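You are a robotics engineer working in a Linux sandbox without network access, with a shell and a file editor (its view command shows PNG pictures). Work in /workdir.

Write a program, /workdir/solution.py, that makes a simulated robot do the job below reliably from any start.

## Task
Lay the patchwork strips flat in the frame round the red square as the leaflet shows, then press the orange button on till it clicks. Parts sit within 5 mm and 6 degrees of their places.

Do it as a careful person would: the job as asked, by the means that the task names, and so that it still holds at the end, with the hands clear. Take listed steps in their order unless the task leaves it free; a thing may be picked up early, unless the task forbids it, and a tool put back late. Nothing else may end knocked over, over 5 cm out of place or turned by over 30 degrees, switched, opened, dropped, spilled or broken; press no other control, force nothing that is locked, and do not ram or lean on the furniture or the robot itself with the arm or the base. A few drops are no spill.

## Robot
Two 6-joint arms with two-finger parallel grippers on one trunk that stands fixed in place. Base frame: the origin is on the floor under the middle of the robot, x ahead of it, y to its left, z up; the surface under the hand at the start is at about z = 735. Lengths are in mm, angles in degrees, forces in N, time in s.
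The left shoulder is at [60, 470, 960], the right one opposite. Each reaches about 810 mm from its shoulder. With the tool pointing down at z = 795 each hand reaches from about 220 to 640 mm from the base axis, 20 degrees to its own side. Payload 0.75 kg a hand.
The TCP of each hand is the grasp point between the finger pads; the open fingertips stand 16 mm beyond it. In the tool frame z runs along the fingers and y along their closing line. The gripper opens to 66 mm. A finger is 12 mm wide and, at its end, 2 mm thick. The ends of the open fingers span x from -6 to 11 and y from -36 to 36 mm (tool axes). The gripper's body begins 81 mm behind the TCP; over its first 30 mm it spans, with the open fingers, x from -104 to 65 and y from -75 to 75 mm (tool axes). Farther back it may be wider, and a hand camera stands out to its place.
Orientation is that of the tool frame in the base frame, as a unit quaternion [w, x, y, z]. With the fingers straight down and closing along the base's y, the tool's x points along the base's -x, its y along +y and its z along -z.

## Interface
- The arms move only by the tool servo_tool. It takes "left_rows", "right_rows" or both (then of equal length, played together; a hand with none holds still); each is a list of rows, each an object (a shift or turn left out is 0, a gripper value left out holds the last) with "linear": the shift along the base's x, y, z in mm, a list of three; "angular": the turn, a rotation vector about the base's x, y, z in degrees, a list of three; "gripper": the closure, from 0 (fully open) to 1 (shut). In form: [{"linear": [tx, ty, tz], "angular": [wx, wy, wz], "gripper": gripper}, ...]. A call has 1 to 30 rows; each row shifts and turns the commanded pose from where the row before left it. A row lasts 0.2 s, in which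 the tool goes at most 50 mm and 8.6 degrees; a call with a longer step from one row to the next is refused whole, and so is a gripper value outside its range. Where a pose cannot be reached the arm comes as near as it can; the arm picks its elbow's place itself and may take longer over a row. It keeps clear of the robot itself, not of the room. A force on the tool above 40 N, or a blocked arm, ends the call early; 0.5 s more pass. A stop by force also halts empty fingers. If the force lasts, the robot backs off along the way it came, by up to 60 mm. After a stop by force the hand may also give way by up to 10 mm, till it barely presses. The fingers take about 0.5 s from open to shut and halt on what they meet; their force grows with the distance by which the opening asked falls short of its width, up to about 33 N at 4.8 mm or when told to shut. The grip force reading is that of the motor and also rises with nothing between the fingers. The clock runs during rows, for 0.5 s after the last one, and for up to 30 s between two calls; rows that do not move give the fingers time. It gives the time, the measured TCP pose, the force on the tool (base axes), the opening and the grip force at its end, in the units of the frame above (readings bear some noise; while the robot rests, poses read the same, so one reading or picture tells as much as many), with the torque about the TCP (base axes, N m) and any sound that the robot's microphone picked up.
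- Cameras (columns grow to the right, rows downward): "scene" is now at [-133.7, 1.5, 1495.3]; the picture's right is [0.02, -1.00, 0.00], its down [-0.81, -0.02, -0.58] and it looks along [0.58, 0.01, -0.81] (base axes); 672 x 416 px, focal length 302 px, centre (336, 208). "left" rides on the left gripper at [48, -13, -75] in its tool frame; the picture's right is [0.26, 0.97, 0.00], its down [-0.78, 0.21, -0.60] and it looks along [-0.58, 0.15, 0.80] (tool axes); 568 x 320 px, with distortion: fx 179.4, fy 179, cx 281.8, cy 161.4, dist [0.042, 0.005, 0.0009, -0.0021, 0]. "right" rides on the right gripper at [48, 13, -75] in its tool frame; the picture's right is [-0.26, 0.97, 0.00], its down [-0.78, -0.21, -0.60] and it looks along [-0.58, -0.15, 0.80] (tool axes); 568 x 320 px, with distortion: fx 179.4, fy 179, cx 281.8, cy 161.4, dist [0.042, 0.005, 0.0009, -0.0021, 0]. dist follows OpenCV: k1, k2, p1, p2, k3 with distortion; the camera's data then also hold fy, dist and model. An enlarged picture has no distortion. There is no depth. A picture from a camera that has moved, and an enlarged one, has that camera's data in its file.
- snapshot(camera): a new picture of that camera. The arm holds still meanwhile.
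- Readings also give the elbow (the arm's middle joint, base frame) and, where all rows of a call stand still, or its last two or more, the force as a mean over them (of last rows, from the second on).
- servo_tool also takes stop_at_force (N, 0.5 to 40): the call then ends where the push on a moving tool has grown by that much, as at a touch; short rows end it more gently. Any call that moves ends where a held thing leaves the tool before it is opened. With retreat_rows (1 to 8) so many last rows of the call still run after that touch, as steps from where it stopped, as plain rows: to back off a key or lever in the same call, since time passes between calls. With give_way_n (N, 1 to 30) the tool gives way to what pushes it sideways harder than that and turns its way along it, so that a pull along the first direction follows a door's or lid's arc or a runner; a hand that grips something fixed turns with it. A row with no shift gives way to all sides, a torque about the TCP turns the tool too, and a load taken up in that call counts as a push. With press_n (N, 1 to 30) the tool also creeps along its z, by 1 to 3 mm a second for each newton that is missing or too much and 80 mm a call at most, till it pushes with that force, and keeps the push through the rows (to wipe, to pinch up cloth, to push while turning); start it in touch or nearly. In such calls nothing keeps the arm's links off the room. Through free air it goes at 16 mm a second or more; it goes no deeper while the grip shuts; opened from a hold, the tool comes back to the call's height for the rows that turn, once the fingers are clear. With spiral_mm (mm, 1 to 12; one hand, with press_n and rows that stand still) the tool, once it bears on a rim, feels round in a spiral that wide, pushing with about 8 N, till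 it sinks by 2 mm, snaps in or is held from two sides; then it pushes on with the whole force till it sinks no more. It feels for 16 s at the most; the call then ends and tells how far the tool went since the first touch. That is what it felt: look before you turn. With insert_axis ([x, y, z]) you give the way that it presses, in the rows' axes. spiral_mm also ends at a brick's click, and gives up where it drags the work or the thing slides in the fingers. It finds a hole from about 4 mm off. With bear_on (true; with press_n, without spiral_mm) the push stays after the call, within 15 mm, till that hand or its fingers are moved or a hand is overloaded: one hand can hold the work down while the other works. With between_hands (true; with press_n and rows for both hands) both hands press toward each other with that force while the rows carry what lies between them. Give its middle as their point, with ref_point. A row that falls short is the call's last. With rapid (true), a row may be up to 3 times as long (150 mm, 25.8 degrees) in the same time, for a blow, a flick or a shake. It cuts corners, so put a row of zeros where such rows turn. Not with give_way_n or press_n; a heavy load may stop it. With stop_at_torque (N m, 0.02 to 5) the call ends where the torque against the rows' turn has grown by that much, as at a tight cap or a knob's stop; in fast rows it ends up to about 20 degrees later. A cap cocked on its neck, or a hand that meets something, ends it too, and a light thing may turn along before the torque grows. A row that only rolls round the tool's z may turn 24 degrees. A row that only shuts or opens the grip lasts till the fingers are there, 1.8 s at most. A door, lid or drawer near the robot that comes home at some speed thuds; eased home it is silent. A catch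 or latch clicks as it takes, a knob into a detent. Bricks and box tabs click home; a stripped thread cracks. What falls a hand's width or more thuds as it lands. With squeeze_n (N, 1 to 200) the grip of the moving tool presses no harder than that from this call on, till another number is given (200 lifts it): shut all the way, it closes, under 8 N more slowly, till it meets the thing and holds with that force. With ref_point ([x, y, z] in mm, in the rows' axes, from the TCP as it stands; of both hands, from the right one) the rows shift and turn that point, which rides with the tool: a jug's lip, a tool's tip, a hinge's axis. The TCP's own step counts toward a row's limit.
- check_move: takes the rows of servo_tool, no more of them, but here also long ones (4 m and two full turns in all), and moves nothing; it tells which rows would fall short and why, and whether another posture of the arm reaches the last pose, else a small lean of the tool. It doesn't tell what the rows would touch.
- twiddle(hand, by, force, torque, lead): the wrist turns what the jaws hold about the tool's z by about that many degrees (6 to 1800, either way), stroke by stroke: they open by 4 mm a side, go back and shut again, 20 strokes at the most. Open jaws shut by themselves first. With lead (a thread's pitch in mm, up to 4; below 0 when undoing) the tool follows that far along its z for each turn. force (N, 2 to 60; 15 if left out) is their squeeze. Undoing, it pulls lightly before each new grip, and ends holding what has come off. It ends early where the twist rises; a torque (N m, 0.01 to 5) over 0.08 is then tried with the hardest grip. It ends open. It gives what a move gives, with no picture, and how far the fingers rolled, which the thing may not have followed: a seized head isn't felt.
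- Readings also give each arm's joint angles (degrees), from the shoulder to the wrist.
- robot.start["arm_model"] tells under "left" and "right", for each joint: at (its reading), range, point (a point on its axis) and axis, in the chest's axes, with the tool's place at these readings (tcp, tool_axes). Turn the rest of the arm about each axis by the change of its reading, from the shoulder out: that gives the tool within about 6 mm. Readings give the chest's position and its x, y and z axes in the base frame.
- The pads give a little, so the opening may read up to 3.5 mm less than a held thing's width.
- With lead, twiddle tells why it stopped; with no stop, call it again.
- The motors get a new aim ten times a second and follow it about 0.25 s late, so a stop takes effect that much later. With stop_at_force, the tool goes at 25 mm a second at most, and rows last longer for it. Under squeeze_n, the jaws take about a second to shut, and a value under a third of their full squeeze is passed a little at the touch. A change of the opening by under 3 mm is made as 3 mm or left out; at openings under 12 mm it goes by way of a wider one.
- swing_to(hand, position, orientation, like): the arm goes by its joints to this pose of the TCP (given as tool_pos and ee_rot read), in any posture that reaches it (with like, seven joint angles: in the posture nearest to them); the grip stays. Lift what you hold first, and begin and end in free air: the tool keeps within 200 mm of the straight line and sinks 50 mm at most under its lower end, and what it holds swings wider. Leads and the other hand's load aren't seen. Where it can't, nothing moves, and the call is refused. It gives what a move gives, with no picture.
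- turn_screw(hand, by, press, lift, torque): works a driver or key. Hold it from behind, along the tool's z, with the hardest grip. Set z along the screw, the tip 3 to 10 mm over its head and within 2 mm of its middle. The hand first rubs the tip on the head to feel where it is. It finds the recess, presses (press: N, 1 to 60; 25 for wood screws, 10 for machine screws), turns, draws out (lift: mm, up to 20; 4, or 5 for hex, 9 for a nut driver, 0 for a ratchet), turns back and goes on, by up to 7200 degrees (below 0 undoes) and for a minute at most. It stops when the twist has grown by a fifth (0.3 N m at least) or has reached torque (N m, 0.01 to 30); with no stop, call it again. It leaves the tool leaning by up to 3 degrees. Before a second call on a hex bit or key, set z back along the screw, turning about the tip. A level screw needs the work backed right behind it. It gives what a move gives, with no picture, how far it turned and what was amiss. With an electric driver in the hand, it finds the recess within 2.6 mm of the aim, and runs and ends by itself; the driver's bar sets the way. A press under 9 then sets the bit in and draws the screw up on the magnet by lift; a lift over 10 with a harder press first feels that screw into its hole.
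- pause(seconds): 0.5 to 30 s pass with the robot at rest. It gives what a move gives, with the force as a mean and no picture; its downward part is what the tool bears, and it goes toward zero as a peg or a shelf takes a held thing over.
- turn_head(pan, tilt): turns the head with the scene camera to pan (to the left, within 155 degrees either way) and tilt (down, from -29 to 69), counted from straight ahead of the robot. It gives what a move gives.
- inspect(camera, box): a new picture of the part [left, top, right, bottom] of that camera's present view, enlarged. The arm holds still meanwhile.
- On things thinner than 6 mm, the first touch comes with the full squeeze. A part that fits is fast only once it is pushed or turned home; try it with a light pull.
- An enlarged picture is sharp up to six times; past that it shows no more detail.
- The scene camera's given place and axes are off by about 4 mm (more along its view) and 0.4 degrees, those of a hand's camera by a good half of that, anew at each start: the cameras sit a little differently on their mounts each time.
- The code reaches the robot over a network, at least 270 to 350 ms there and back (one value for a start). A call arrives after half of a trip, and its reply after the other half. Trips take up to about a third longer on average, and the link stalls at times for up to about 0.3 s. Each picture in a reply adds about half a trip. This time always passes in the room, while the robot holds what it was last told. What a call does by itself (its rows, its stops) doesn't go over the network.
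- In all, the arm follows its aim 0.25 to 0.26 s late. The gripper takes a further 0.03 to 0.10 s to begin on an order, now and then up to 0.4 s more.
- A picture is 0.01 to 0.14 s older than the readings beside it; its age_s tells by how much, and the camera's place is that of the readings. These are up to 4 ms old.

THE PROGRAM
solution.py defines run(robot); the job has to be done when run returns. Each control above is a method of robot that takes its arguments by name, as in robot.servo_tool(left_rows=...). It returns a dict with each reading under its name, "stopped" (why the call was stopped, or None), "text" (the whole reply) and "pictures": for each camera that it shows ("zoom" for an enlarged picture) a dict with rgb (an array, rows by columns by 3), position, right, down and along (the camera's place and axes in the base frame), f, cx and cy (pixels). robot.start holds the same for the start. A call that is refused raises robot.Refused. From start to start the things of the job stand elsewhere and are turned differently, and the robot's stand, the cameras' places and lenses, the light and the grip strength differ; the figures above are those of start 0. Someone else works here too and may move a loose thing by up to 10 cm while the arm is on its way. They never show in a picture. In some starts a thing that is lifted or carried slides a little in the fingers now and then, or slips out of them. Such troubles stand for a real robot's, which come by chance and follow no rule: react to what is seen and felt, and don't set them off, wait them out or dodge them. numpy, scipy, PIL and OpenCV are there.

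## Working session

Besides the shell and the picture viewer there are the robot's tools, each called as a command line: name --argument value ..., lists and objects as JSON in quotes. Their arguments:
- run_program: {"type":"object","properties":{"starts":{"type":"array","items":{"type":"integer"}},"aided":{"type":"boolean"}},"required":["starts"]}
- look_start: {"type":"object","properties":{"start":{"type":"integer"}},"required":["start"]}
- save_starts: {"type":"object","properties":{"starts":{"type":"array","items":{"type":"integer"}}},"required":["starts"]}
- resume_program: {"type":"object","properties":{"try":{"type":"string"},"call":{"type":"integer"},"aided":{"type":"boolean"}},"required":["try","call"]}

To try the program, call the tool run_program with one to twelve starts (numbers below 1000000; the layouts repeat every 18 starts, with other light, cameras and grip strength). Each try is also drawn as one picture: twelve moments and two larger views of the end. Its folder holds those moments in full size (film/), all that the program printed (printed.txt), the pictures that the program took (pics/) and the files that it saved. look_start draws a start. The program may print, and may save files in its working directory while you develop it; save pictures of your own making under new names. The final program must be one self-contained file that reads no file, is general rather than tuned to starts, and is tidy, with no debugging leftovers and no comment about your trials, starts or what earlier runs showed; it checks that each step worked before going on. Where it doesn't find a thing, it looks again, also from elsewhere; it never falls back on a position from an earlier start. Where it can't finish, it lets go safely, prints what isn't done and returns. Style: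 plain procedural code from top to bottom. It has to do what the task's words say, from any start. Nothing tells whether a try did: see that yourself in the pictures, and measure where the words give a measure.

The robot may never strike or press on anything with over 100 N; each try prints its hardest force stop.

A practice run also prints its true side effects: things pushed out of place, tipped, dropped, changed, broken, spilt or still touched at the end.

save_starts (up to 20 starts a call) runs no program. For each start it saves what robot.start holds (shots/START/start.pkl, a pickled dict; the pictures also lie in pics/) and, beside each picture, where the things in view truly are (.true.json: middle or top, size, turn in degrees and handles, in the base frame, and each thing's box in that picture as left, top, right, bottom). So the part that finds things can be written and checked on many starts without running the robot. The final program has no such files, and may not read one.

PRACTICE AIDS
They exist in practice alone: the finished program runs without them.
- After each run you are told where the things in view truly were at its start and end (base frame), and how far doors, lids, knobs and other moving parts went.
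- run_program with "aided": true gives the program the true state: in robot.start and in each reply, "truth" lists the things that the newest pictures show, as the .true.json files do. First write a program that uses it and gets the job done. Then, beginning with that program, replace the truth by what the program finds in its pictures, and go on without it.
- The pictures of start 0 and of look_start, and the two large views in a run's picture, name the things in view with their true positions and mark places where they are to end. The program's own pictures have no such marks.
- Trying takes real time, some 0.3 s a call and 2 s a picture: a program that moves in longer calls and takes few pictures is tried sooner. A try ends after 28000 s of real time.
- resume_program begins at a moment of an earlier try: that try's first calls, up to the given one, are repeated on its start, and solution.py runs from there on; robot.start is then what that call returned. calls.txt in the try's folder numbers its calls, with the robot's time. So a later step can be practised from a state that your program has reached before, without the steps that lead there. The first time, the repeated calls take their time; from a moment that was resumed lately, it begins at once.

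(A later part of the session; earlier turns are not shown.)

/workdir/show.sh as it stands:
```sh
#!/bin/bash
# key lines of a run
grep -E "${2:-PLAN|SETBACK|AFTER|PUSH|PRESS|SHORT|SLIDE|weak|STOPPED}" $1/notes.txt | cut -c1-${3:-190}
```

View /workdir/pics/m.png

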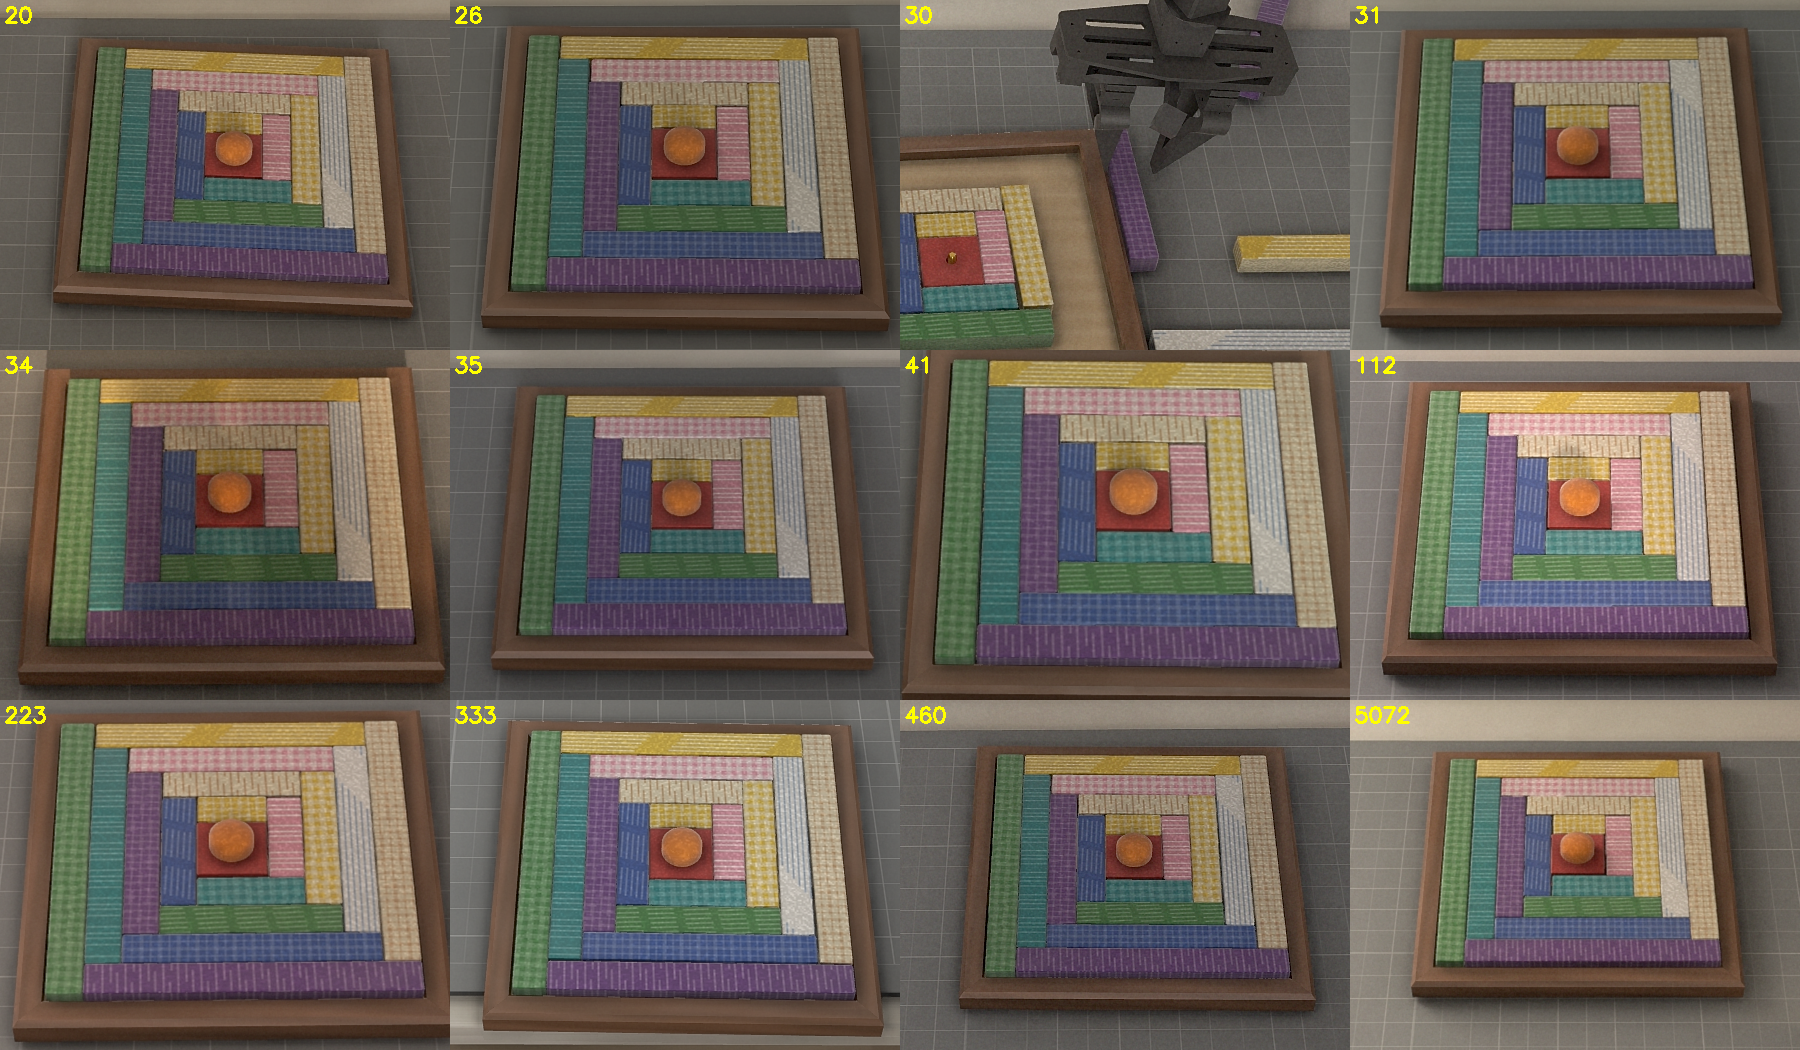

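run_program --starts '[48,64,36,37,39,40,42,43,45,47,50,53]' --aided true

```text
start 48: the program ran to its end; ended at 2280 s after 1105 calls; force stops 0; side effects: none; picture: runs/030_start48/film.png
truly, at the start (base frame, mm): patchwork frame middle [510.0, -10.0, 755.0], turned -90.0 degrees; red centre square middle [343.0, -70.0, 749.0], turned -78.0 degrees; yellow patchwork strip middle [346.0, 118.0, 749.0], turned -1.0 degrees; pink patchwork strip middle [426.0, -160.0, 749.0], turned 4.0 degrees; teal patchwork strip middle [538.0, 435.0, 748.0], turned -159.0 degrees; blue patchwork strip middle [608.0, 180.0, 749.0], turned -88.0 degrees; cream patchwork strip middle [304.0, -346.0, 749.0], turned -116.0 degrees; yellow patchwork strip middle [348.0, 387.0, 749.0], turned -169.0 degrees; green patchwork strip middle [511.0, -410.0, 749.0], turned 179.0 degrees; purple patchwork strip middle [482.0, -200.0, 749.0], turned 3.0 degrees; pink patchwork strip middle [351.0, 238.0, 749.0], turned -95.0 degrees; white patchwork strip middle [358.0, -230.0, 749.0], turned -90.0 degrees; blue patchwork strip middle [633.0, 315.0, 749.0], turned 102.0 degrees; teal patchwork strip middle [546.0, 220.0, 749.0], turned -90.0 degrees; yellow patchwork strip middle [434.0, -334.0, 749.0], turned -89.0 degrees; cream patchwork strip middle [487.0, 304.0, 749.0], turned -89.0 degrees
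truly, at the end (base frame, mm): patchwork frame middle [508.0, -63.0, 755.0], turned -88.0 degrees; red centre square middle [508.0, -62.0, 756.0], turned -178.0 degrees; yellow patchwork strip middle [537.0, -61.0, 756.0], turned -88.0 degrees; pink patchwork strip middle [517.0, -92.0, 756.0], turned -178.0 degrees; teal patchwork strip middle [477.0, -73.0, 756.0], turned -88.0 degrees; blue patchwork strip middle [506.0, -32.0, 756.0], turned 2.0 degrees; cream patchwork strip middle [557.0, -61.0, 756.0], turned 92.0 degrees; yellow patchwork strip middle [518.0, -112.0, 756.0], turned -178.0 degrees; green patchwork strip middle [457.0, -74.0, 756.0], turned -88.0 degrees; purple patchwork strip middle [505.0, -12.0, 756.0], turned 2.0 degrees; pink patchwork strip middle [577.0, -61.0, 756.0], turned -88.0 degrees; white patchwork strip middle [519.0, -132.0, 756.0], turned 2.0 degrees; blue patchwork strip middle [438.0, -75.0, 756.0], turned 92.0 degrees; teal patchwork strip middle [505.0, 7.0, 756.0], turned 2.0 degrees; yellow patchwork strip middle [597.0, -60.0, 756.0], turned 92.0 degrees; cream patchwork strip middle [520.0, -153.0, 756.0], turned 2.0 degrees
Looking again: the frame is not where it was
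Looking again: the hand has come down on something
Looking again: the purple 120 mm strip is not in the fingers
Looking again: there is no room for the fingers at the purple 120 mm strip
Done: the strips lie in the frame and the button has clicked on.
calls 1105 real 3100 cpu 385

start 64: the program ran to its end; ended at 1888 s after 897 calls; force stops 0; side effects: none; picture: runs/030_start64/film.png
truly, at the start (base frame, mm): patchwork frame middle [507.0, -49.0, 755.0], turned -90.0 degrees; red centre square middle [318.0, -136.0, 749.0], turned 17.0 degrees; yellow patchwork strip middle [393.0, 199.0, 749.0], turned 59.0 degrees; pink patchwork strip middle [575.0, -430.0, 749.0], turned -149.0 degrees; teal patchwork strip middle [431.0, 376.0, 749.0], turned 78.0 degrees; blue patchwork strip middle [660.0, 206.0, 748.0], turned -171.0 degrees; cream patchwork strip middle [324.0, -386.0, 749.0], turned -155.0 degrees; yellow patchwork strip middle [330.0, 331.0, 749.0], turned 141.0 degrees; green patchwork strip middle [467.0, -507.0, 745.0], turned 175.0 degrees; purple patchwork strip middle [510.0, -259.0, 749.0], turned -88.0 degrees; pink patchwork strip middle [329.0, 181.0, 749.0], turned -67.0 degrees; white patchwork strip middle [351.0, -228.0, 749.0], turned 32.0 degrees; blue patchwork strip middle [661.0, 272.0, 748.0], turned -9.0 degrees; teal patchwork strip middle [543.0, 181.0, 749.0], turned -90.0 degrees; yellow patchwork strip middle [430.0, -373.0, 749.0], turned -89.0 degrees; cream patchwork strip middle [484.0, 265.0, 749.0], turned -89.0 degrees
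truly, at the end (base frame, mm): patchwork frame middle [498.0, -41.0, 755.0], turned -90.0 degrees; red centre square middle [498.0, -41.0, 756.0], turned -180.0 degrees; yellow patchwork strip middle [528.0, -41.0, 756.0], turned 90.0 degrees; pink patchwork strip middle [507.0, -71.0, 756.0], turned 0.0 degrees; teal patchwork strip middle [467.0, -51.0, 756.0], turned 90.0 degrees; blue patchwork strip middle [497.0, -10.0, 756.0], turned 0.0 degrees; cream patchwork strip middle [547.0, -41.0, 756.0], turned 90.0 degrees; yellow patchwork strip middle [507.0, -91.0, 756.0], turned -180.0 degrees; green patchwork strip middle [447.0, -51.0, 756.0], turned -90.0 degrees; purple patchwork strip middle [497.0, 9.0, 756.0], turned -179.0 degrees; pink patchwork strip middle [567.0, -41.0, 756.0], turned 90.0 degrees; white patchwork strip middle [508.0, -111.0, 756.0], turned -180.0 degrees; blue patchwork strip middle [428.0, -51.0, 756.0], turned -90.0 degrees; teal patchwork strip middle [497.0, 29.0, 756.0], turned 1.0 degrees; yellow patchwork strip middle [587.0, -41.0, 756.0], turned 90.0 degrees; cream patchwork strip middle [508.0, -131.0, 756.0], turned 0.0 degrees
Looking again: the orange button lies otherwise than it seemed
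Looking again: the green 100 mm strip lies otherwise than it seemed
Done: the strips lie in the frame and the button has clicked on.
calls 897 real 2753 cpu 301

start 36: the program ran to its end; ended at 1734 s after 851 calls; force stops 0; side effects: none; picture: runs/030_start36/film.png
truly, at the start (base frame, mm): patchwork frame middle [510.0, -10.0, 755.0], turned -90.0 degrees; red centre square middle [357.0, -85.0, 749.0], turned 89.0 degrees; yellow patchwork strip middle [349.0, -11.0, 749.0], turned -87.0 degrees; pink patchwork strip middle [303.0, -164.0, 749.0], turned 90.0 degrees; teal patchwork strip middle [623.0, 420.0, 749.0], turned -1.0 degrees; blue patchwork strip middle [658.0, 303.0, 749.0], turned 104.0 degrees; cream patchwork strip middle [312.0, -267.0, 749.0], turned -88.0 degrees; yellow patchwork strip middle [557.0, 375.0, 749.0], turned 99.0 degrees; green patchwork strip middle [508.0, -446.0, 749.0], turned 122.0 degrees; purple patchwork strip middle [513.0, -220.0, 749.0], turned -88.0 degrees; pink patchwork strip middle [430.0, 431.0, 749.0], turned -93.0 degrees; white patchwork strip middle [358.0, -230.0, 749.0], turned -90.0 degrees; blue patchwork strip middle [612.0, 324.0, 749.0], turned -90.0 degrees; teal patchwork strip middle [546.0, 220.0, 749.0], turned -90.0 degrees; yellow patchwork strip middle [425.0, -420.0, 749.0], turned 80.0 degrees; cream patchwork strip middle [487.0, 304.0, 749.0], turned -89.0 degrees
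truly, at the end (base frame, mm): patchwork frame middle [506.0, -2.0, 755.0], turned -90.0 degrees; red centre square middle [506.0, -2.0, 756.0], turned 0.0 degrees; yellow patchwork strip middle [535.0, -2.0, 756.0], turned 90.0 degrees; pink patchwork strip middle [514.0, -32.0, 756.0], turned -180.0 degrees; teal patchwork strip middle [475.0, -12.0, 756.0], turned -90.0 degrees; blue patchwork strip middle [504.0, 28.0, 756.0], turned 0.0 degrees; cream patchwork strip middle [555.0, -2.0, 756.0], turned 90.0 degrees; yellow patchwork strip middle [515.0, -52.0, 756.0], turned 180.0 degrees; green patchwork strip middle [455.0, -12.0, 756.0], turned -90.0 degrees; purple patchwork strip middle [505.0, 48.0, 756.0], turned -180.0 degrees; pink patchwork strip middle [575.0, -2.0, 756.0], turned -90.0 degrees; white patchwork strip middle [515.0, -72.0, 756.0], turned 0.0 degrees; blue patchwork strip middle [435.0, -13.0, 756.0], turned -90.0 degrees; teal patchwork strip middle [505.0, 68.0, 756.0], turned 1.0 degrees; yellow patchwork strip middle [595.0, -2.0, 756.0], turned -90.0 degrees; cream patchwork strip middle [516.0, -92.0, 756.0], turned 0.0 degrees
Looking again: the purple 180 mm strip lies otherwise than it seemed
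Done: the strips lie in the frame and the button has clicked on.
calls 851 real 2471 cpu 263

start 37: the program ran to its end; ended at 2043 s after 1001 calls; force stops 0; side effects: none; picture: runs/030_start37/film.png
truly, at the start (base frame, mm): patchwork frame middle [510.0, -10.0, 755.0], turned -90.0 degrees; red centre square middle [321.0, -67.0, 749.0], turned -159.0 degrees; yellow patchwork strip middle [339.0, 205.0, 749.0], turned 16.0 degrees; pink patchwork strip middle [459.0, -171.0, 749.0], turned 125.0 degrees; teal patchwork strip middle [548.0, 364.0, 749.0], turned -92.0 degrees; blue patchwork strip middle [622.0, 167.0, 749.0], turned -153.0 degrees; cream patchwork strip middle [320.0, -342.0, 749.0], turned 159.0 degrees; yellow patchwork strip middle [380.0, 432.0, 749.0], turned -97.0 degrees; green patchwork strip middle [442.0, -386.0, 749.0], turned 104.0 degrees; purple patchwork strip middle [513.0, -220.0, 749.0], turned -88.0 degrees; pink patchwork strip middle [362.0, 298.0, 749.0], turned 97.0 degrees; white patchwork strip middle [324.0, -181.0, 749.0], turned 61.0 degrees; blue patchwork strip middle [589.0, 318.0, 749.0], turned -94.0 degrees; teal patchwork strip middle [664.0, 360.0, 748.0], turned 104.0 degrees; yellow patchwork strip middle [370.0, -466.0, 748.0], turned 106.0 degrees; cream patchwork strip middle [487.0, 304.0, 749.0], turned -89.0 degrees
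truly, at the end (base frame, mm): patchwork frame middle [503.0, -1.0, 755.0], turned -90.0 degrees; red centre square middle [503.0, -1.0, 756.0], turned 90.0 degrees; yellow patchwork strip middle [532.0, -1.0, 756.0], turned 90.0 degrees; pink patchwork strip middle [511.0, -31.0, 756.0], turned -180.0 degrees; teal patchwork strip middle [472.0, -11.0, 756.0], turned -90.0 degrees; blue patchwork strip middle [502.0, 29.0, 756.0], turned -180.0 degrees; cream patchwork strip middle [552.0, -2.0, 756.0], turned 90.0 degrees; yellow patchwork strip middle [512.0, -51.0, 756.0], turned 0.0 degrees; green patchwork strip middle [452.0, -11.0, 756.0], turned -90.0 degrees; purple patchwork strip middle [502.0, 49.0, 756.0], turned -180.0 degrees; pink patchwork strip middle [572.0, -1.0, 756.0], turned -90.0 degrees; white patchwork strip middle [512.0, -71.0, 756.0], turned 180.0 degrees; blue patchwork strip middle [433.0, -11.0, 756.0], turned -90.0 degrees; teal patchwork strip middle [502.0, 69.0, 756.0], turned -180.0 degrees; yellow patchwork strip middle [592.0, -1.0, 756.0], turned -90.0 degrees; cream patchwork strip middle [513.0, -91.0, 756.0], turned -180.0 degrees
Looking again: the red square lies otherwise than it seemed
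Looking again: the frame is not where it was
Looking again: the yellow 160 mm strip lies otherwise than it seemed
Looking again: the hand has come down on something
Looking again: the purple 180 mm strip lies otherwise than it seemed
Done: the strips lie in the frame and the button has clicked on.
calls 1001 real 2908 cpu 363

start 39: the program ran to its end; ended at 2037 s after 1009 calls; force stops 0; side effects: none; picture: runs/030_start39/film.png
truly, at the start (base frame, mm): patchwork frame middle [510.0, -10.0, 755.0], turned -90.0 degrees; red centre square middle [343.0, -70.0, 749.0], turned -78.0 degrees; yellow patchwork strip middle [420.0, 203.0, 749.0], turned 0.0 degrees; pink patchwork strip middle [501.0, -317.0, 749.0], turned 164.0 degrees; teal patchwork strip middle [301.0, 387.0, 749.0], turned -104.0 degrees; blue patchwork strip middle [620.0, 155.0, 749.0], turned -135.0 degrees; cream patchwork strip middle [337.0, -471.0, 747.0], turned 63.0 degrees; yellow patchwork strip middle [440.0, 440.0, 748.0], turned -102.0 degrees; green patchwork strip middle [397.0, -412.0, 749.0], turned 93.0 degrees; purple patchwork strip middle [495.0, -203.0, 749.0], turned -93.0 degrees; pink patchwork strip middle [344.0, 149.0, 749.0], turned 102.0 degrees; white patchwork strip middle [341.0, -206.0, 749.0], turned -58.0 degrees; blue patchwork strip middle [612.0, 324.0, 749.0], turned -90.0 degrees; teal patchwork strip middle [546.0, 220.0, 749.0], turned -90.0 degrees; yellow patchwork strip middle [359.0, -322.0, 749.0], turned -180.0 degrees; cream patchwork strip middle [487.0, 304.0, 749.0], turned -89.0 degrees
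truly, at the end (base frame, mm): patchwork frame middle [499.0, 0.0, 755.0], turned -91.0 degrees; red centre square middle [499.0, -1.0, 756.0], turned 179.0 degrees; yellow patchwork strip middle [528.0, -1.0, 756.0], turned 89.0 degrees; pink patchwork strip middle [507.0, -31.0, 756.0], turned 179.0 degrees; teal patchwork strip middle [467.0, -10.0, 756.0], turned -91.0 degrees; blue patchwork strip middle [498.0, 29.0, 756.0], turned 179.0 degrees; cream patchwork strip middle [548.0, -2.0, 756.0], turned -91.0 degrees; yellow patchwork strip middle [507.0, -51.0, 756.0], turned -1.0 degrees; green patchwork strip middle [448.0, -9.0, 756.0], turned -91.0 degrees; purple patchwork strip middle [499.0, 50.0, 756.0], turned 179.0 degrees; pink patchwork strip middle [568.0, -2.0, 756.0], turned -91.0 degrees; white patchwork strip middle [507.0, -71.0, 756.0], turned -1.0 degrees; blue patchwork strip middle [428.0, -10.0, 756.0], turned -91.0 degrees; teal patchwork strip middle [499.0, 70.0, 756.0], turned -1.0 degrees; yellow patchwork strip middle [588.0, -2.0, 756.0], turned 89.0 degrees; cream patchwork strip middle [507.0, -91.0, 756.0], turned 179.0 degrees
Looking again: the yellow 100 mm strip has come down on something
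Looking again: the hand has come down on something
Looking again: the green 200 mm strip lies otherwise than it seemed
Done: the strips lie in the frame and the button has clicked on.
calls 1009 real 2948 cpu 373

start 40: the program ran to its end; ended at 2227 s after 1048 calls; force stops 0; side effects: none; picture: runs/030_start40/film.png
truly, at the start (base frame, mm): patchwork frame middle [510.0, -10.0, 755.0], turned -90.0 degrees; red centre square middle [309.0, -59.0, 749.0], turned -18.0 degrees; yellow patchwork strip middle [342.0, 115.0, 749.0], turned -7.0 degrees; pink patchwork strip middle [382.0, -196.0, 749.0], turned -67.0 degrees; teal patchwork strip middle [441.0, 434.0, 748.0], turned 102.0 degrees; blue patchwork strip middle [608.0, 180.0, 749.0], turned -88.0 degrees; cream patchwork strip middle [353.0, -431.0, 749.0], turned -115.0 degrees; yellow patchwork strip middle [346.0, 401.0, 749.0], turned -144.0 degrees; green patchwork strip middle [518.0, -364.0, 749.0], turned -93.0 degrees; purple patchwork strip middle [513.0, -220.0, 749.0], turned -88.0 degrees; pink patchwork strip middle [352.0, 200.0, 749.0], turned -90.0 degrees; white patchwork strip middle [311.0, -195.0, 749.0], turned 107.0 degrees; blue patchwork strip middle [612.0, 324.0, 749.0], turned -90.0 degrees; teal patchwork strip middle [550.0, 244.0, 749.0], turned 77.0 degrees; yellow patchwork strip middle [434.0, -334.0, 749.0], turned -89.0 degrees; cream patchwork strip middle [538.0, 446.0, 748.0], turned 86.0 degrees
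truly, at the end (base frame, mm): patchwork frame middle [509.0, 2.0, 755.0], turned -88.0 degrees; red centre square middle [508.0, 2.0, 756.0], turned -179.0 degrees; yellow patchwork strip middle [538.0, 3.0, 756.0], turned -89.0 degrees; pink patchwork strip middle [517.0, -28.0, 756.0], turned 2.0 degrees; teal patchwork strip middle [477.0, -8.0, 756.0], turned 92.0 degrees; blue patchwork strip middle [506.0, 32.0, 756.0], turned 2.0 degrees; cream patchwork strip middle [557.0, 3.0, 756.0], turned 91.0 degrees; yellow patchwork strip middle [518.0, -47.0, 756.0], turned 2.0 degrees; green patchwork strip middle [458.0, -9.0, 756.0], turned 92.0 degrees; purple patchwork strip middle [506.0, 52.0, 756.0], turned -178.0 degrees; pink patchwork strip middle [577.0, 3.0, 756.0], turned 91.0 degrees; white patchwork strip middle [519.0, -68.0, 756.0], turned -179.0 degrees; blue patchwork strip middle [438.0, -10.0, 756.0], turned -88.0 degrees; teal patchwork strip middle [506.0, 72.0, 756.0], turned -178.0 degrees; yellow patchwork strip middle [597.0, 4.0, 756.0], turned -89.0 degrees; cream patchwork strip middle [520.0, -88.0, 756.0], turned -179.0 degrees
Looking again: the cream 80 mm strip lies otherwise than it seemed
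Looking again: the cream 80 mm strip is not where it should be
Looking again: the cream 80 mm strip is not where it should be
Looking again: the cream 80 mm strip is not where it should be
Looking again: the cream 80 mm strip lies otherwise than it seemed
Looking again: there is no room for the fingers at the cream 80 mm strip
Looking again: the hand has come down on something
Done: the strips lie in the frame and the button has clicked on.
calls 1048 real 3097 cpu 400

start 42: the program ran to its end; ended at 1538 s after 763 calls; force stops 0; side effects: none; picture: runs/030_start42/film.png
truly, at the start (base frame, mm): patchwork frame middle [517.0, -45.0, 755.0], turned -90.0 degrees; red centre square middle [348.0, -139.0, 749.0], turned -104.0 degrees; yellow patchwork strip middle [322.0, 206.0, 749.0], turned -103.0 degrees; pink patchwork strip middle [429.0, -210.0, 749.0], turned -50.0 degrees; teal patchwork strip middle [547.0, 366.0, 749.0], turned -158.0 degrees; blue patchwork strip middle [625.0, 156.0, 749.0], turned 168.0 degrees; cream patchwork strip middle [318.0, -431.0, 749.0], turned -24.0 degrees; yellow patchwork strip middle [398.0, 349.0, 749.0], turned 13.0 degrees; green patchwork strip middle [508.0, -463.0, 749.0], turned 143.0 degrees; purple patchwork strip middle [481.0, -262.0, 749.0], turned -93.0 degrees; pink patchwork strip middle [478.0, 303.0, 749.0], turned 92.0 degrees; white patchwork strip middle [364.0, -265.0, 749.0], turned -90.0 degrees; blue patchwork strip middle [647.0, 287.0, 749.0], turned -157.0 degrees; teal patchwork strip middle [554.0, 184.0, 749.0], turned -90.0 degrees; yellow patchwork strip middle [440.0, -369.0, 749.0], turned -89.0 degrees; cream patchwork strip middle [372.0, 488.0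, 743.0], turned -139.0 degrees
truly, at the end (base frame, mm): patchwork frame middle [512.0, -42.0, 755.0], turned -91.0 degrees; red centre square middle [512.0, -42.0, 756.0], turned -91.0 degrees; yellow patchwork strip middle [541.0, -43.0, 756.0], turned -91.0 degrees; pink patchwork strip middle [520.0, -72.0, 756.0], turned -1.0 degrees; teal patchwork strip middle [480.0, -51.0, 756.0], turned 89.0 degrees; blue patchwork strip middle [511.0, -12.0, 756.0], turned 179.0 degrees; cream patchwork strip middle [561.0, -43.0, 756.0], turned -91.0 degrees; yellow patchwork strip middle [520.0, -92.0, 756.0], turned -1.0 degrees; green patchwork strip middle [461.0, -51.0, 756.0], turned 89.0 degrees; purple patchwork strip middle [511.0, 8.0, 756.0], turned -1.0 degrees; pink patchwork strip middle [580.0, -43.0, 756.0], turned 89.0 degrees; white patchwork strip middle [520.0, -112.0, 756.0], turned -1.0 degrees; blue patchwork strip middle [441.0, -51.0, 756.0], turned 89.0 degrees; teal patchwork strip middle [512.0, 28.0, 756.0], turned -1.0 degrees; yellow patchwork strip middle [601.0, -44.0, 756.0], turned 89.0 degrees; cream patchwork strip middle [520.0, -132.0, 756.0], turned 179.0 degrees
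Looking again: the yellow 100 mm strip lies otherwise than it seemed
Done: the strips lie in the frame and the button has clicked on.
calls 763 real 2296 cpu 255

start 43: the program ran to its end; ended at 1895 s after 909 calls; force stops 0; side effects: none; picture: runs/030_start43/film.png
truly, at the start (base frame, mm): patchwork frame middle [510.0, -10.0, 755.0], turned -90.0 degrees; red centre square middle [346.0, -97.0, 749.0], turned 176.0 degrees; yellow patchwork strip middle [351.0, -13.0, 749.0], turned -25.0 degrees; pink patchwork strip middle [472.0, -383.0, 749.0], turned 49.0 degrees; teal patchwork strip middle [469.0, 392.0, 749.0], turned 84.0 degrees; blue patchwork strip middle [612.0, 203.0, 749.0], turned -3.0 degrees; cream patchwork strip middle [508.0, -466.0, 747.0], turned 59.0 degrees; yellow patchwork strip middle [326.0, 400.0, 749.0], turned -48.0 degrees; green patchwork strip middle [586.0, -386.0, 749.0], turned -174.0 degrees; purple patchwork strip middle [520.0, -275.0, 749.0], turned 75.0 degrees; pink patchwork strip middle [344.0, 145.0, 749.0], turned 94.0 degrees; white patchwork strip middle [326.0, -206.0, 749.0], turned 96.0 degrees; blue patchwork strip middle [678.0, 353.0, 745.0], turned -95.0 degrees; teal patchwork strip middle [546.0, 220.0, 749.0], turned -90.0 degrees; yellow patchwork strip middle [378.0, -219.0, 749.0], turned -93.0 degrees; cream patchwork strip middle [492.0, 254.0, 749.0], turned 101.0 degrees
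truly, at the end (base frame, mm): patchwork frame middle [509.0, -2.0, 755.0], turned -90.0 degrees; red centre square middle [509.0, -2.0, 756.0], turned 0.0 degrees; yellow patchwork strip middle [538.0, -2.0, 756.0], turned 90.0 degrees; pink patchwork strip middle [517.0, -32.0, 756.0], turned -180.0 degrees; teal patchwork strip middle [478.0, -12.0, 756.0], turned -90.0 degrees; blue patchwork strip middle [507.0, 28.0, 756.0], turned 0.0 degrees; cream patchwork strip middle [558.0, -3.0, 756.0], turned 90.0 degrees; yellow patchwork strip middle [518.0, -52.0, 756.0], turned -180.0 degrees; green patchwork strip middle [458.0, -13.0, 756.0], turned -90.0 degrees; purple patchwork strip middle [508.0, 48.0, 756.0], turned 0.0 degrees; pink patchwork strip middle [578.0, -3.0, 756.0], turned -90.0 degrees; white patchwork strip middle [519.0, -73.0, 756.0], turned -180.0 degrees; blue patchwork strip middle [439.0, -13.0, 756.0], turned 90.0 degrees; teal patchwork strip middle [508.0, 67.0, 756.0], turned 0.0 degrees; yellow patchwork strip middle [598.0, -2.0, 756.0], turned 90.0 degrees; cream patchwork strip middle [519.0, -92.0, 756.0], turned 0.0 degrees
Looking again: the blue 140 mm strip lies otherwise than it seemed
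Looking again: the blue 140 mm strip feels otherwise than it looked
Looking again: the blue 140 mm strip is not where it should be
Looking again: the blue 140 mm strip lies otherwise than it seemed
Done: the strips lie in the frame and the button has clicked on.
calls 909 real 2720 cpu 335

start 45: the program ran to its end; ended at 2920 s after 1308 calls; force stops 0; side effects: none; picture: runs/030_start45/film.png
truly, at the start (base frame, mm): patchwork frame middle [560.0, -10.0, 755.0], turned -90.0 degrees; red centre square middle [368.0, -11.0, 749.0], turned 5.0 degrees; yellow patchwork strip middle [353.0, 66.0, 749.0], turned -127.0 degrees; pink patchwork strip middle [527.0, -185.0, 749.0], turned 109.0 degrees; teal patchwork strip middle [655.0, 446.0, 743.0], turned 176.0 degrees; blue patchwork strip middle [658.0, 180.0, 749.0], turned -88.0 degrees; cream patchwork strip middle [423.0, -420.0, 749.0], turned 80.0 degrees; yellow patchwork strip middle [376.0, 337.0, 749.0], turned 91.0 degrees; green patchwork strip middle [592.0, -459.0, 748.0], turned 21.0 degrees; purple patchwork strip middle [624.0, -388.0, 749.0], turned -166.0 degrees; pink patchwork strip middle [353.0, 164.0, 749.0], turned 87.0 degrees; white patchwork strip middle [397.0, -278.0, 749.0], turned -60.0 degrees; blue patchwork strip middle [712.0, 349.0, 748.0], turned -179.0 degrees; teal patchwork strip middle [687.0, 263.0, 749.0], turned -170.0 degrees; yellow patchwork strip middle [484.0, -334.0, 749.0], turned -89.0 degrees; cream patchwork strip middle [537.0, 304.0, 749.0], turned -89.0 degrees
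truly, at the end (base frame, mm): patchwork frame middle [530.0, -19.0, 755.0], turned -93.0 degrees; red centre square middle [530.0, -19.0, 756.0], turned 177.0 degrees; yellow patchwork strip middle [559.0, -21.0, 756.0], turned -93.0 degrees; pink patchwork strip middle [538.0, -49.0, 756.0], turned -3.0 degrees; teal patchwork strip middle [499.0, -28.0, 756.0], turned 87.0 degrees; blue patchwork strip middle [532.0, 11.0, 756.0], turned -3.0 degrees; cream patchwork strip middle [579.0, -22.0, 756.0], turned -94.0 degrees; yellow patchwork strip middle [537.0, -69.0, 756.0], turned -3.0 degrees; green patchwork strip middle [480.0, -27.0, 756.0], turned -93.0 degrees; purple patchwork strip middle [533.0, 30.0, 756.0], turned 177.0 degrees; pink patchwork strip middle [600.0, -23.0, 756.0], turned 87.0 degrees; white patchwork strip middle [537.0, -90.0, 756.0], turned -3.0 degrees; blue patchwork strip middle [460.0, -26.0, 756.0], turned 87.0 degrees; teal patchwork strip middle [534.0, 50.0, 756.0], turned 177.0 degrees; yellow patchwork strip middle [620.0, -25.0, 756.0], turned 87.0 degrees; cream patchwork strip middle [536.0, -110.0, 756.0], turned 177.0 degrees
Looking again: the hand has come down on something
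Looking again: the hand has come down on something
Looking again: the cream 80 mm strip lies otherwise than it seemed
Looking again: the green 100 mm strip lies otherwise than it seemed
Looking again: the green 100 mm strip is not in the fingers
Looking again: the hand has come down on something
Looking again: the cream 80 mm strip lies otherwise than it seemed
Looking again: the green 100 mm strip lies otherwise than it seemed
Looking again: the green 100 mm strip is not where it should be
Looking again: the green 100 mm strip lies otherwise than it seemed
Looking again: the hand has come down on something
Looking again: the red square lies otherwise than it seemed
Looking again: the cream 80 mm strip lies otherwise than it seemed
Looking again: the cream 80 mm strip lies otherwise than it seemed
Looking again: the cream 80 mm strip lies otherwise than it seemed
Looking again: the hand has come down on something
Looking again: the cream 80 mm strip lies otherwise than it seemed
Looking again: the cream 80 mm strip lies otherwise than it seemed
Looking again: the cream 80 mm strip lies otherwise than it seemed
Looking again: the cream 80 mm strip lies otherwise than it seemed
Looking again: the cream 80 mm strip lies otherwise than it seemed
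Looking again: the cream 80 mm strip lies otherwise than it seemed
Looking again: the green 200 mm strip lies otherwise than it seemed
Looking again: the green 200 mm strip lies otherwise than it seemed
Looking again: the cream 80 mm strip lies otherwise than it seemed
Not done. Not in place: cream 80 mm strip
calls 1308 real 4050 cpu 667

start 47: the program ran to its end; ended at 1361 s after 713 calls; force stops 0; side effects: none; picture: runs/030_start47/film.png
truly, at the start (base frame, mm): patchwork frame middle [565.0, -120.0, 755.0], turned -89.0 degrees; red centre square middle [411.0, -235.0, 749.0], turned 9.0 degrees; yellow patchwork strip middle [522.0, 135.0, 749.0], turned -54.0 degrees; pink patchwork strip middle [480.0, -291.0, 749.0], turned 139.0 degrees; teal patchwork strip middle [611.0, 269.0, 749.0], turned 130.0 degrees; blue patchwork strip middle [646.0, 63.0, 749.0], turned 114.0 degrees; cream patchwork strip middle [625.0, -504.0, 749.0], turned 107.0 degrees; yellow patchwork strip middle [350.0, 168.0, 749.0], turned -82.0 degrees; green patchwork strip middle [365.0, -450.0, 749.0], turned 96.0 degrees; purple patchwork strip middle [571.0, -330.0, 749.0], turned -87.0 degrees; pink patchwork strip middle [412.0, 72.0, 749.0], turned -90.0 degrees; white patchwork strip middle [416.0, -342.0, 749.0], turned -89.0 degrees; blue patchwork strip middle [687.0, 220.0, 749.0], turned 110.0 degrees; teal patchwork strip middle [598.0, 110.0, 749.0], turned -89.0 degrees; yellow patchwork strip middle [493.0, -445.0, 749.0], turned -88.0 degrees; cream patchwork strip middle [575.0, 348.0, 743.0], turned 177.0 degrees
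truly, at the end (base frame, mm): patchwork frame middle [484.0, -96.0, 755.0], turned -89.0 degrees; red centre square middle [484.0, -96.0, 756.0], turned 72.0 degrees; yellow patchwork strip middle [476.0, -282.0, 749.0], turned -46.0 degrees; pink patchwork strip middle [668.0, -340.0, 749.0], turned 166.0 degrees; teal patchwork strip middle [449.0, -110.0, 756.0], turned 91.0 degrees; blue patchwork strip middle [646.0, 63.0, 749.0], turned 114.0 degrees; cream patchwork strip middle [625.0, -504.0, 749.0], turned 107.0 degrees; yellow patchwork strip middle [350.0, 168.0, 749.0], turned -82.0 degrees; green patchwork strip middle [365.0, -450.0, 749.0], turned 96.0 degrees; purple patchwork strip middle [571.0, -330.0, 749.0], turned -87.0 degrees; pink patchwork strip middle [411.0, 97.0, 749.0], turned -93.0 degrees; white patchwork strip middle [416.0, -342.0, 749.0], turned -89.0 degrees; blue patchwork strip middle [687.0, 220.0, 749.0], turned 109.0 degrees; teal patchwork strip middle [597.0, 110.0, 749.0], turned -89.0 degrees; yellow patchwork strip middle [493.0, -445.0, 749.0], turned -88.0 degrees; cream patchwork strip middle [575.0, 348.0, 743.0], turned 177.0 degrees
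Looking again: the orange button is not where it should be
Looking again: the hand has come down on something
Looking again: the yellow 40 mm strip lies otherwise than it seemed
Not done. Not in place: red square, yellow 40 mm strip, pink 60 mm strip, teal 60 mm strip, blue 80 mm strip, cream 80 mm strip, yellow 100 mm strip, green 100 mm strip, purple 120 mm strip, pink 120 mm strip, white 140 mm strip, blue 140 mm strip, teal 160 mm strip, yellow 160 mm strip, cream 180 mm strip, purple 180 mm strip, green 200 mm strip, orange button
calls 713 real 1937 cpu 201

start 50: the program ran to its end; ended at 1767 s after 873 calls; force stops 0; side effects: none; picture: runs/030_start50/film.png
truly, at the start (base frame, mm): patchwork frame middle [510.0, -10.0, 755.0], turned -90.0 degrees; red centre square middle [333.0, -24.0, 749.0], turned -175.0 degrees; yellow patchwork strip middle [473.0, 176.0, 749.0], turned -48.0 degrees; pink patchwork strip middle [558.0, -425.0, 749.0], turned 79.0 degrees; teal patchwork strip middle [563.0, 424.0, 749.0], turned -101.0 degrees; blue patchwork strip middle [611.0, 165.0, 749.0], turned -59.0 degrees; cream patchwork strip middle [304.0, -214.0, 749.0], turned -80.0 degrees; yellow patchwork strip middle [445.0, 438.0, 748.0], turned -81.0 degrees; green patchwork strip middle [353.0, -462.0, 747.0], turned 27.0 degrees; purple patchwork strip middle [499.0, -197.0, 749.0], turned -63.0 degrees; pink patchwork strip middle [329.0, 220.0, 749.0], turned 85.0 degrees; white patchwork strip middle [358.0, -230.0, 749.0], turned -90.0 degrees; blue patchwork strip middle [612.0, 324.0, 749.0], turned -90.0 degrees; teal patchwork strip middle [546.0, 220.0, 749.0], turned -90.0 degrees; yellow patchwork strip middle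 [432.0, -372.0, 749.0], turned -176.0 degrees; cream patchwork strip middle [487.0, 304.0, 749.0], turned -89.0 degrees
truly, at the end (base frame, mm): patchwork frame middle [504.0, -7.0, 755.0], turned -90.0 degrees; red centre square middle [504.0, -7.0, 756.0], turned 90.0 degrees; yellow patchwork strip middle [533.0, -7.0, 756.0], turned -90.0 degrees; pink patchwork strip middle [512.0, -37.0, 756.0], turned -180.0 degrees; teal patchwork strip middle [473.0, -17.0, 756.0], turned -90.0 degrees; blue patchwork strip middle [502.0, 23.0, 756.0], turned 0.0 degrees; cream patchwork strip middle [553.0, -7.0, 756.0], turned 90.0 degrees; yellow patchwork strip middle [513.0, -57.0, 756.0], turned 0.0 degrees; green patchwork strip middle [453.0, -17.0, 756.0], turned -90.0 degrees; purple patchwork strip middle [503.0, 43.0, 756.0], turned -180.0 degrees; pink patchwork strip middle [573.0, -7.0, 756.0], turned 90.0 degrees; white patchwork strip middle [514.0, -77.0, 756.0], turned 0.0 degrees; blue patchwork strip middle [434.0, -18.0, 756.0], turned -90.0 degrees; teal patchwork strip middle [503.0, 63.0, 756.0], turned 0.0 degrees; yellow patchwork strip middle [593.0, -7.0, 756.0], turned 90.0 degrees; cream patchwork strip middle [514.0, -97.0, 756.0], turned -180.0 degrees
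Done: the strips lie in the frame and the button has clicked on.
calls 873 real 2596 cpu 278

start 53: the program ran to its end; ended at 3367 s after 1585 calls; force stops 0; side effects: none; picture: runs/030_start53/film.png
truly, at the start (base frame, mm): patchwork frame middle [510.0, -10.0, 755.0], turned -90.0 degrees; red centre square middle [407.0, -189.0, 749.0], turned -91.0 degrees; yellow patchwork strip middle [334.0, 369.0, 749.0], turned 54.0 degrees; pink patchwork strip middle [280.0, -148.0, 745.0], turned -89.0 degrees; teal patchwork strip middle [548.0, 364.0, 749.0], turned -92.0 degrees; blue patchwork strip middle [654.0, 222.0, 749.0], turned -97.0 degrees; cream patchwork strip middle [607.0, -409.0, 749.0], turned 72.0 degrees; yellow patchwork strip middle [441.0, 448.0, 743.0], turned -178.0 degrees; green patchwork strip middle [385.0, -361.0, 749.0], turned -85.0 degrees; purple patchwork strip middle [513.0, -220.0, 749.0], turned -88.0 degrees; pink patchwork strip middle [325.0, 263.0, 749.0], turned -93.0 degrees; white patchwork strip middle [316.0, -293.0, 749.0], turned -88.0 degrees; blue patchwork strip middle [612.0, 324.0, 749.0], turned -90.0 degrees; teal patchwork strip middle [546.0, 220.0, 749.0], turned -90.0 degrees; yellow patchwork strip middle [434.0, -334.0, 749.0], turned -89.0 degrees; cream patchwork strip middle [487.0, 304.0, 749.0], turned -89.0 degrees
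truly, at the end (base frame, mm): patchwork frame middle [412.0, -9.0, 755.0], turned -90.0 degrees; red centre square middle [413.0, -8.0, 756.0], turned -178.0 degrees; yellow patchwork strip middle [443.0, -7.0, 756.0], turned 92.0 degrees; pink patchwork strip middle [280.0, -148.0, 745.0], turned -89.0 degrees; teal patchwork strip middle [594.0, -407.0, 749.0], turned -24.0 degrees; blue patchwork strip middle [409.0, 22.0, 756.0], turned -179.0 degrees; cream patchwork strip middle [464.0, -8.0, 756.0], turned 94.0 degrees; yellow patchwork strip middle [441.0, 448.0, 743.0], turned -178.0 degrees; green patchwork strip middle [385.0, -361.0, 749.0], turned -85.0 degrees; purple patchwork strip middle [513.0, -220.0, 749.0], turned -88.0 degrees; pink patchwork strip middle [396.0, -38.0, 756.0], turned -178.0 degrees; white patchwork strip middle [316.0, -293.0, 749.0], turned -88.0 degrees; blue patchwork strip middle [612.0, 324.0, 749.0], turned -90.0 degrees; teal patchwork strip middle [546.0, 220.0, 749.0], turned -90.0 degrees; yellow patchwork strip middle [434.0, -334.0, 749.0], turned -89.0 degrees; cream patchwork strip middle [487.0, 304.0, 749.0], turned -89.0 degrees
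Looking again: the orange button is not where it should be
Looking again: the pink 60 mm strip lies otherwise than it seemed
Looking again: the pink 60 mm strip lies otherwise than it seemed
Looking again: the hand has come down on something
Looking again: the hand has come down on something
Looking again: the hand has come down on something
Looking again: the blue 80 mm strip lies otherwise than it seemed
Looking again: the cream 80 mm strip has come down on something
Looking again: the cream 80 mm strip has come down on something
Looking again: the hand has come down on something
Looking again: the hand has come down on something
Looking again: the hand has come down on something
Looking again: the hand has come down on something
Looking again: the pink 60 mm strip feels otherwise than it looked
Looking again: the pink 60 mm strip lies otherwise than it seemed
Looking again: the hand has come down on something
Looking again: the hand has come down on something
Looking again: the teal 60 mm strip lies otherwise than it seemed
Looking again: the hand has come down on something
Not done. Not in place: teal 60 mm strip, yellow 100 mm strip, green 100 mm strip, purple 120 mm strip, pink 120 mm strip, white 140 mm strip, blue 140 mm strip, teal 160 mm strip, yellow 160 mm strip, cream 180 mm strip, purple 180 mm strip, green 200 mm strip, orange button
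calls 1585 real 4333 cpu 511
```

```bash
cd /workdir; ./show.sh runs/030_start47 "PLAN|SETBACK|AFTER|PUSH|SLIDE|ROUND|SHOVE" 170 | uniq -f1 | sed -n 1,75p
```

```text
9 ROUND frame [ 562.6 -117.4] 0.99 
34 PLAN red square right mat cost 3.7 direct inf grip [ 0. 90.  7.] slant 0 roll 0 [ 433.6 -458.8]
56 AFTER red square False True 0.93
61 ROUND frame [ 562.6 -117.5] 1.0 
61 PLAN orange button right mat cost 3.82 direct inf grip [ -4.6 180.    7. ] slant 0 roll 0 [ 622.5 -345.7]
64 SETBACK the orange button is not where it should be
69 ROUND frame [ 562.6 -117.4] 0.98 
69 PLAN orange button right mat cost 3.59 direct inf grip [  4. -30.   7.] slant 0 roll 0 [ 571.2 -431.4]
90 AFTER orange button False True 0.95
95 ROUND frame [ 562.6 -117.5] 0.99 
95 SLIDE -115.78
109 ROUND frame [ 448.1 -118.5] 1.0 
109 PLAN red square right frame cost -0.12 direct -0.12 grip [ 0. 90.  7.] slant 0 roll 0 [ 448.1 -118.5]
142 AFTER red square True [-0.5 -0.2  0.3  0. ] 0.83
145 ROUND frame [ 448.  -118.6] 1.01 re40(-0.7 -0.4 0.2d)
145 PLAN yellow 40 mm strip left mat cost 6.08 direct inf grip [16.8  0.  28. ] slant 0 roll 0 [490.   38.5]
166 AFTER yellow 40 mm strip False True 0.92
171 ROUND frame [ 448.  -118.6] 1.0 re40(-0.9 -0.3 0.2d)
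171 PLAN yellow 40 mm strip right frame cost 0.76 direct 0.76 grip [-16.8 180.   28. ] slant 0 roll 0 [ 478.  -118.1]
198 AFTER yellow 40 mm strip True [-1.   0.3 -0.2 -0. ] 0.83
201 ROUND frame [ 447.8 -118.6] 1.02 re40(-0.9 -0.5 0.5d) ye40(-1.4 -0.7 0.2d)
201 PLAN pink 60 mm strip right frame cost -0.03 direct -0.03 grip [4.6 0.  7. ] slant 0 roll 0 [ 458.4 -148.5]
229 AFTER pink 60 mm strip True [ 1.2 -0.2  0.3  0. ] 0.88
232 ROUND frame [ 447.8 -118.6] 1.01 re40(-0.8 -0.6 -0.2d) ye40(-1.2 -0.6 -0.1d) pi60(0.2 -1.3 -0.4d)
232 PLAN teal 60 mm strip left frame cost 3.6 direct 3.6 grip [ 24.5 180.  -42. ] slant 0 roll 0 [ 418.  -129.1]
258 AFTER teal 60 mm strip False [ 9.   2.4 -0.8  0. ] 0.83
261 ROUND frame [ 448.7 -118.8] 1.0 re40(-0.4 -0.6 -25.1d) ye40(5.4 -3.9 -13.8d) pi60(-2.5 -9.5 -2.4d) te60(-6.5 1.7 -7.0d)
261 PUSH teal 60 mm strip 0 [ 9.9  2.5 -0.9  0. ]
277 AFTER teal 60 mm strip False [ 5.1  1.9 -1.8  0. ] 0.93
280 ROUND frame [ 454.7 -117. ] 1.05 re40(-0.2 -0.1 -26.9d) ye40(4.8 -4.1 -14.0d) pi60(-3.0 -9.5 -2.7d) te60(-6.7 2.4 -0.4d)
280 PUSH teal 60 mm strip 0 [ 6.9  2.4 -2.3  0. ]
297 AFTER teal 60 mm strip False [ 5.   2.4 -2.4  0. ] 0.93
300 ROUND frame [ 459.5 -115.1] 1.2 re40(-0.1 -0.2 -27.4d) ye40(4.6 -4.4 -14.1d) pi60(-3.4 -9.6 -2.7d)![-1.8 -9.2  0. ] te60(-6.5 2.7 -0.3d)
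300 PUSH teal 60 mm strip 0 [ 6.6  2.7 -2.7  0. ]
317 AFTER teal 60 mm strip False [ 5.1  2.7 -2.5  0. ] 0.93
320 ROUND frame [ 465.5 -112.9] 1.26 re40(-0.1 -0.2 -27.4d) ye40(4.1 -4.5 -14.0d) pi60(-4.2 -9.7 -2.7d) te60(-6.5 2.9 0.2d)
320 PUSH teal 60 mm strip 0 [ 6.6  2.9 -2.9  0. ]
338 AFTER teal 60 mm strip False [ 5.5  2.8 -2.7  0. ] 0.94
341 ROUND frame [ 469.8 -111.4] 1.31 re40(-0.2 -0.2 -27.1d) ye40(3.9 -4.5 -14.0d) pi60(-4.4 -9.7 -2.7d) te60(-6.6 3.0 0.4d)
341 PLAN teal 60 mm strip right frame cost 2.2 direct 2.2 grip [-20.8 180.   28. ] slant 0 roll 0 [ 440.1 -122.1]
371 AFTER teal 60 mm strip False [ 6.3 -0.9  1.   0. ] 0.91
374 ROUND frame [ 474.4 -110. ] 1.31 re40(-0.2 -0.3 -25.8d) pi60(-4.3 -9.8 -2.6d)![-2.9 -9.2  0. ] te60(-6.7 -1.0 0.3d)
374 PLAN yellow 40 mm strip right mat cost 12.17 direct inf grip [-15.5 180.   21. ] slant 0 roll 0 [ 489.7 -291.9]
385 SETBACK the hand has come down on something
390 ROUND frame [ 474.5 -109.9] 1.3 re40(-1.2 -0.5 -26.7d) ye40(3.7 -4.6 -13.6d) pi60(-4.3 -9.8 -2.5d)![-2.9 -9.2  0. ] te60(-7.8 -0.7 0.7d)
390 PUSH teal 60 mm strip 0 [ 8.1 -0.6  0.8  0. ]
406 AFTER teal 60 mm strip False [ 6.4  0.2 -0.2  0. ] 0.92
409 ROUND frame [ 480.4 -107.7] 1.39 re40(-0.3 -0.1 -27.0d) ye40(3.4 -4.7 -13.8d)![ 4.9 -4.8  0. ] pi60(-4.8 -9.7 -2.7d) te60(-6.7 0.2 0.0d)
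409 PUSH teal 60 mm strip 0 [ 6.7  0.2 -0.2  0. ]
425 AFTER teal 60 mm strip False [ 5.2  0.6 -0.6 -0. ] 0.94
428 ROUND frame [ 485.1 -105.6] 1.55 re40(-0.1 -0.2 -27.3d) pi60(-5.5 -9.9 -2.7d) te60(-6.5 0.8 -0.0d)
428 SHOVE yellow 40 mm strip [-0.2 -1.   0. ] 70.0
444 ROUND frame [ 485.1 -105.6] 1.55 re40(-0.3 -0.1 -27.4d) te60(-6.6 0.8 0.0d)
444 PLAN yellow 40 mm strip right mat cost 9.65 direct inf grip [  3.   0. -35.] slant 8 roll 0 [ 511.7 -280.1]
447 SETBACK the yellow 40 mm strip lies otherwise than it seemed
452 ROUND frame [ 485.1 -105.6] 1.57 re40(-0.3 -0.1 -27.5d) te60(-6.6 0.8 0.0d)
452 PLAN yellow 40 mm strip right mat cost 7.96 direct inf grip [  8.2 180.  -14. ] slant 0 roll 0 [ 473.  -280.9]
475 AFTER yellow 40 mm strip False True 0.92
480 ROUND frame [ 485.1 -105.6] 1.56 re40(-0.4 -0.1 -27.5d) te60(-6.6 0.8 -0.1d)
480 PLAN pink 60 mm strip right mat cost 5.23 direct inf grip [ 7.5  0.  21. ] slant 0 roll 0 [ 663.8 -337. ]
501 AFTER pink 60 mm strip False True 0.95
506 ROUND frame [ 485.1 -105.7] 1.59 re40(-0.3 -0.0 -27.5d) te60(-6.6 0.9 -0.1d)
506 PUSH teal 60 mm strip 0 [ 6.7  0.9 -0.9 -0. ]
522 AFTER teal 60 mm strip False [ 5.9  1.2 -0.9  0. ] 0.95
525 ROUND frame [ 490.5 -103.6] 1.6 re40(-0.3 -0.1 -28.0d) te60(-6.7 1.2 0.5d)
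525 PLAN pink 120 mm strip left mat cost 3.76 direct inf grip [4.6 0.  7. ] slant 0 roll 0 [408.6  97.7]
546 AFTER pink 120 mm strip False True 0.91
551 ROUND frame [ 490.6 -103.6] 1.63 re40(-0.4 -0.1 -28.1d) te60(-6.8 1.2 0.2d)
551 SLIDE -44.0
566 ROUND frame [ 445.5 -105.8] 0.81 re40(-0.4 -0.2 -28.2d) te60(-6.8 1.2 0.2d)
566 PUSH teal 60 mm strip 0 [ 6.8  1.2 -1.1  0. ]
582 AFTER teal 60 mm strip False [ 5.3  1.6 -1.5  0. ] 0.93
585 ROUND frame [ 451.5 -103.6] 0.81 re40(-0.4 -0.2 -28.6d) te60(-6.8 1.8 0.2d)
585 PUSH teal 60 mm strip 0 [ 6.8  1.9 -1.8  0. ]
602 AFTER teal 60 mm strip False [ 5.7  2.2 -2.1 -0. ] 0.94
```

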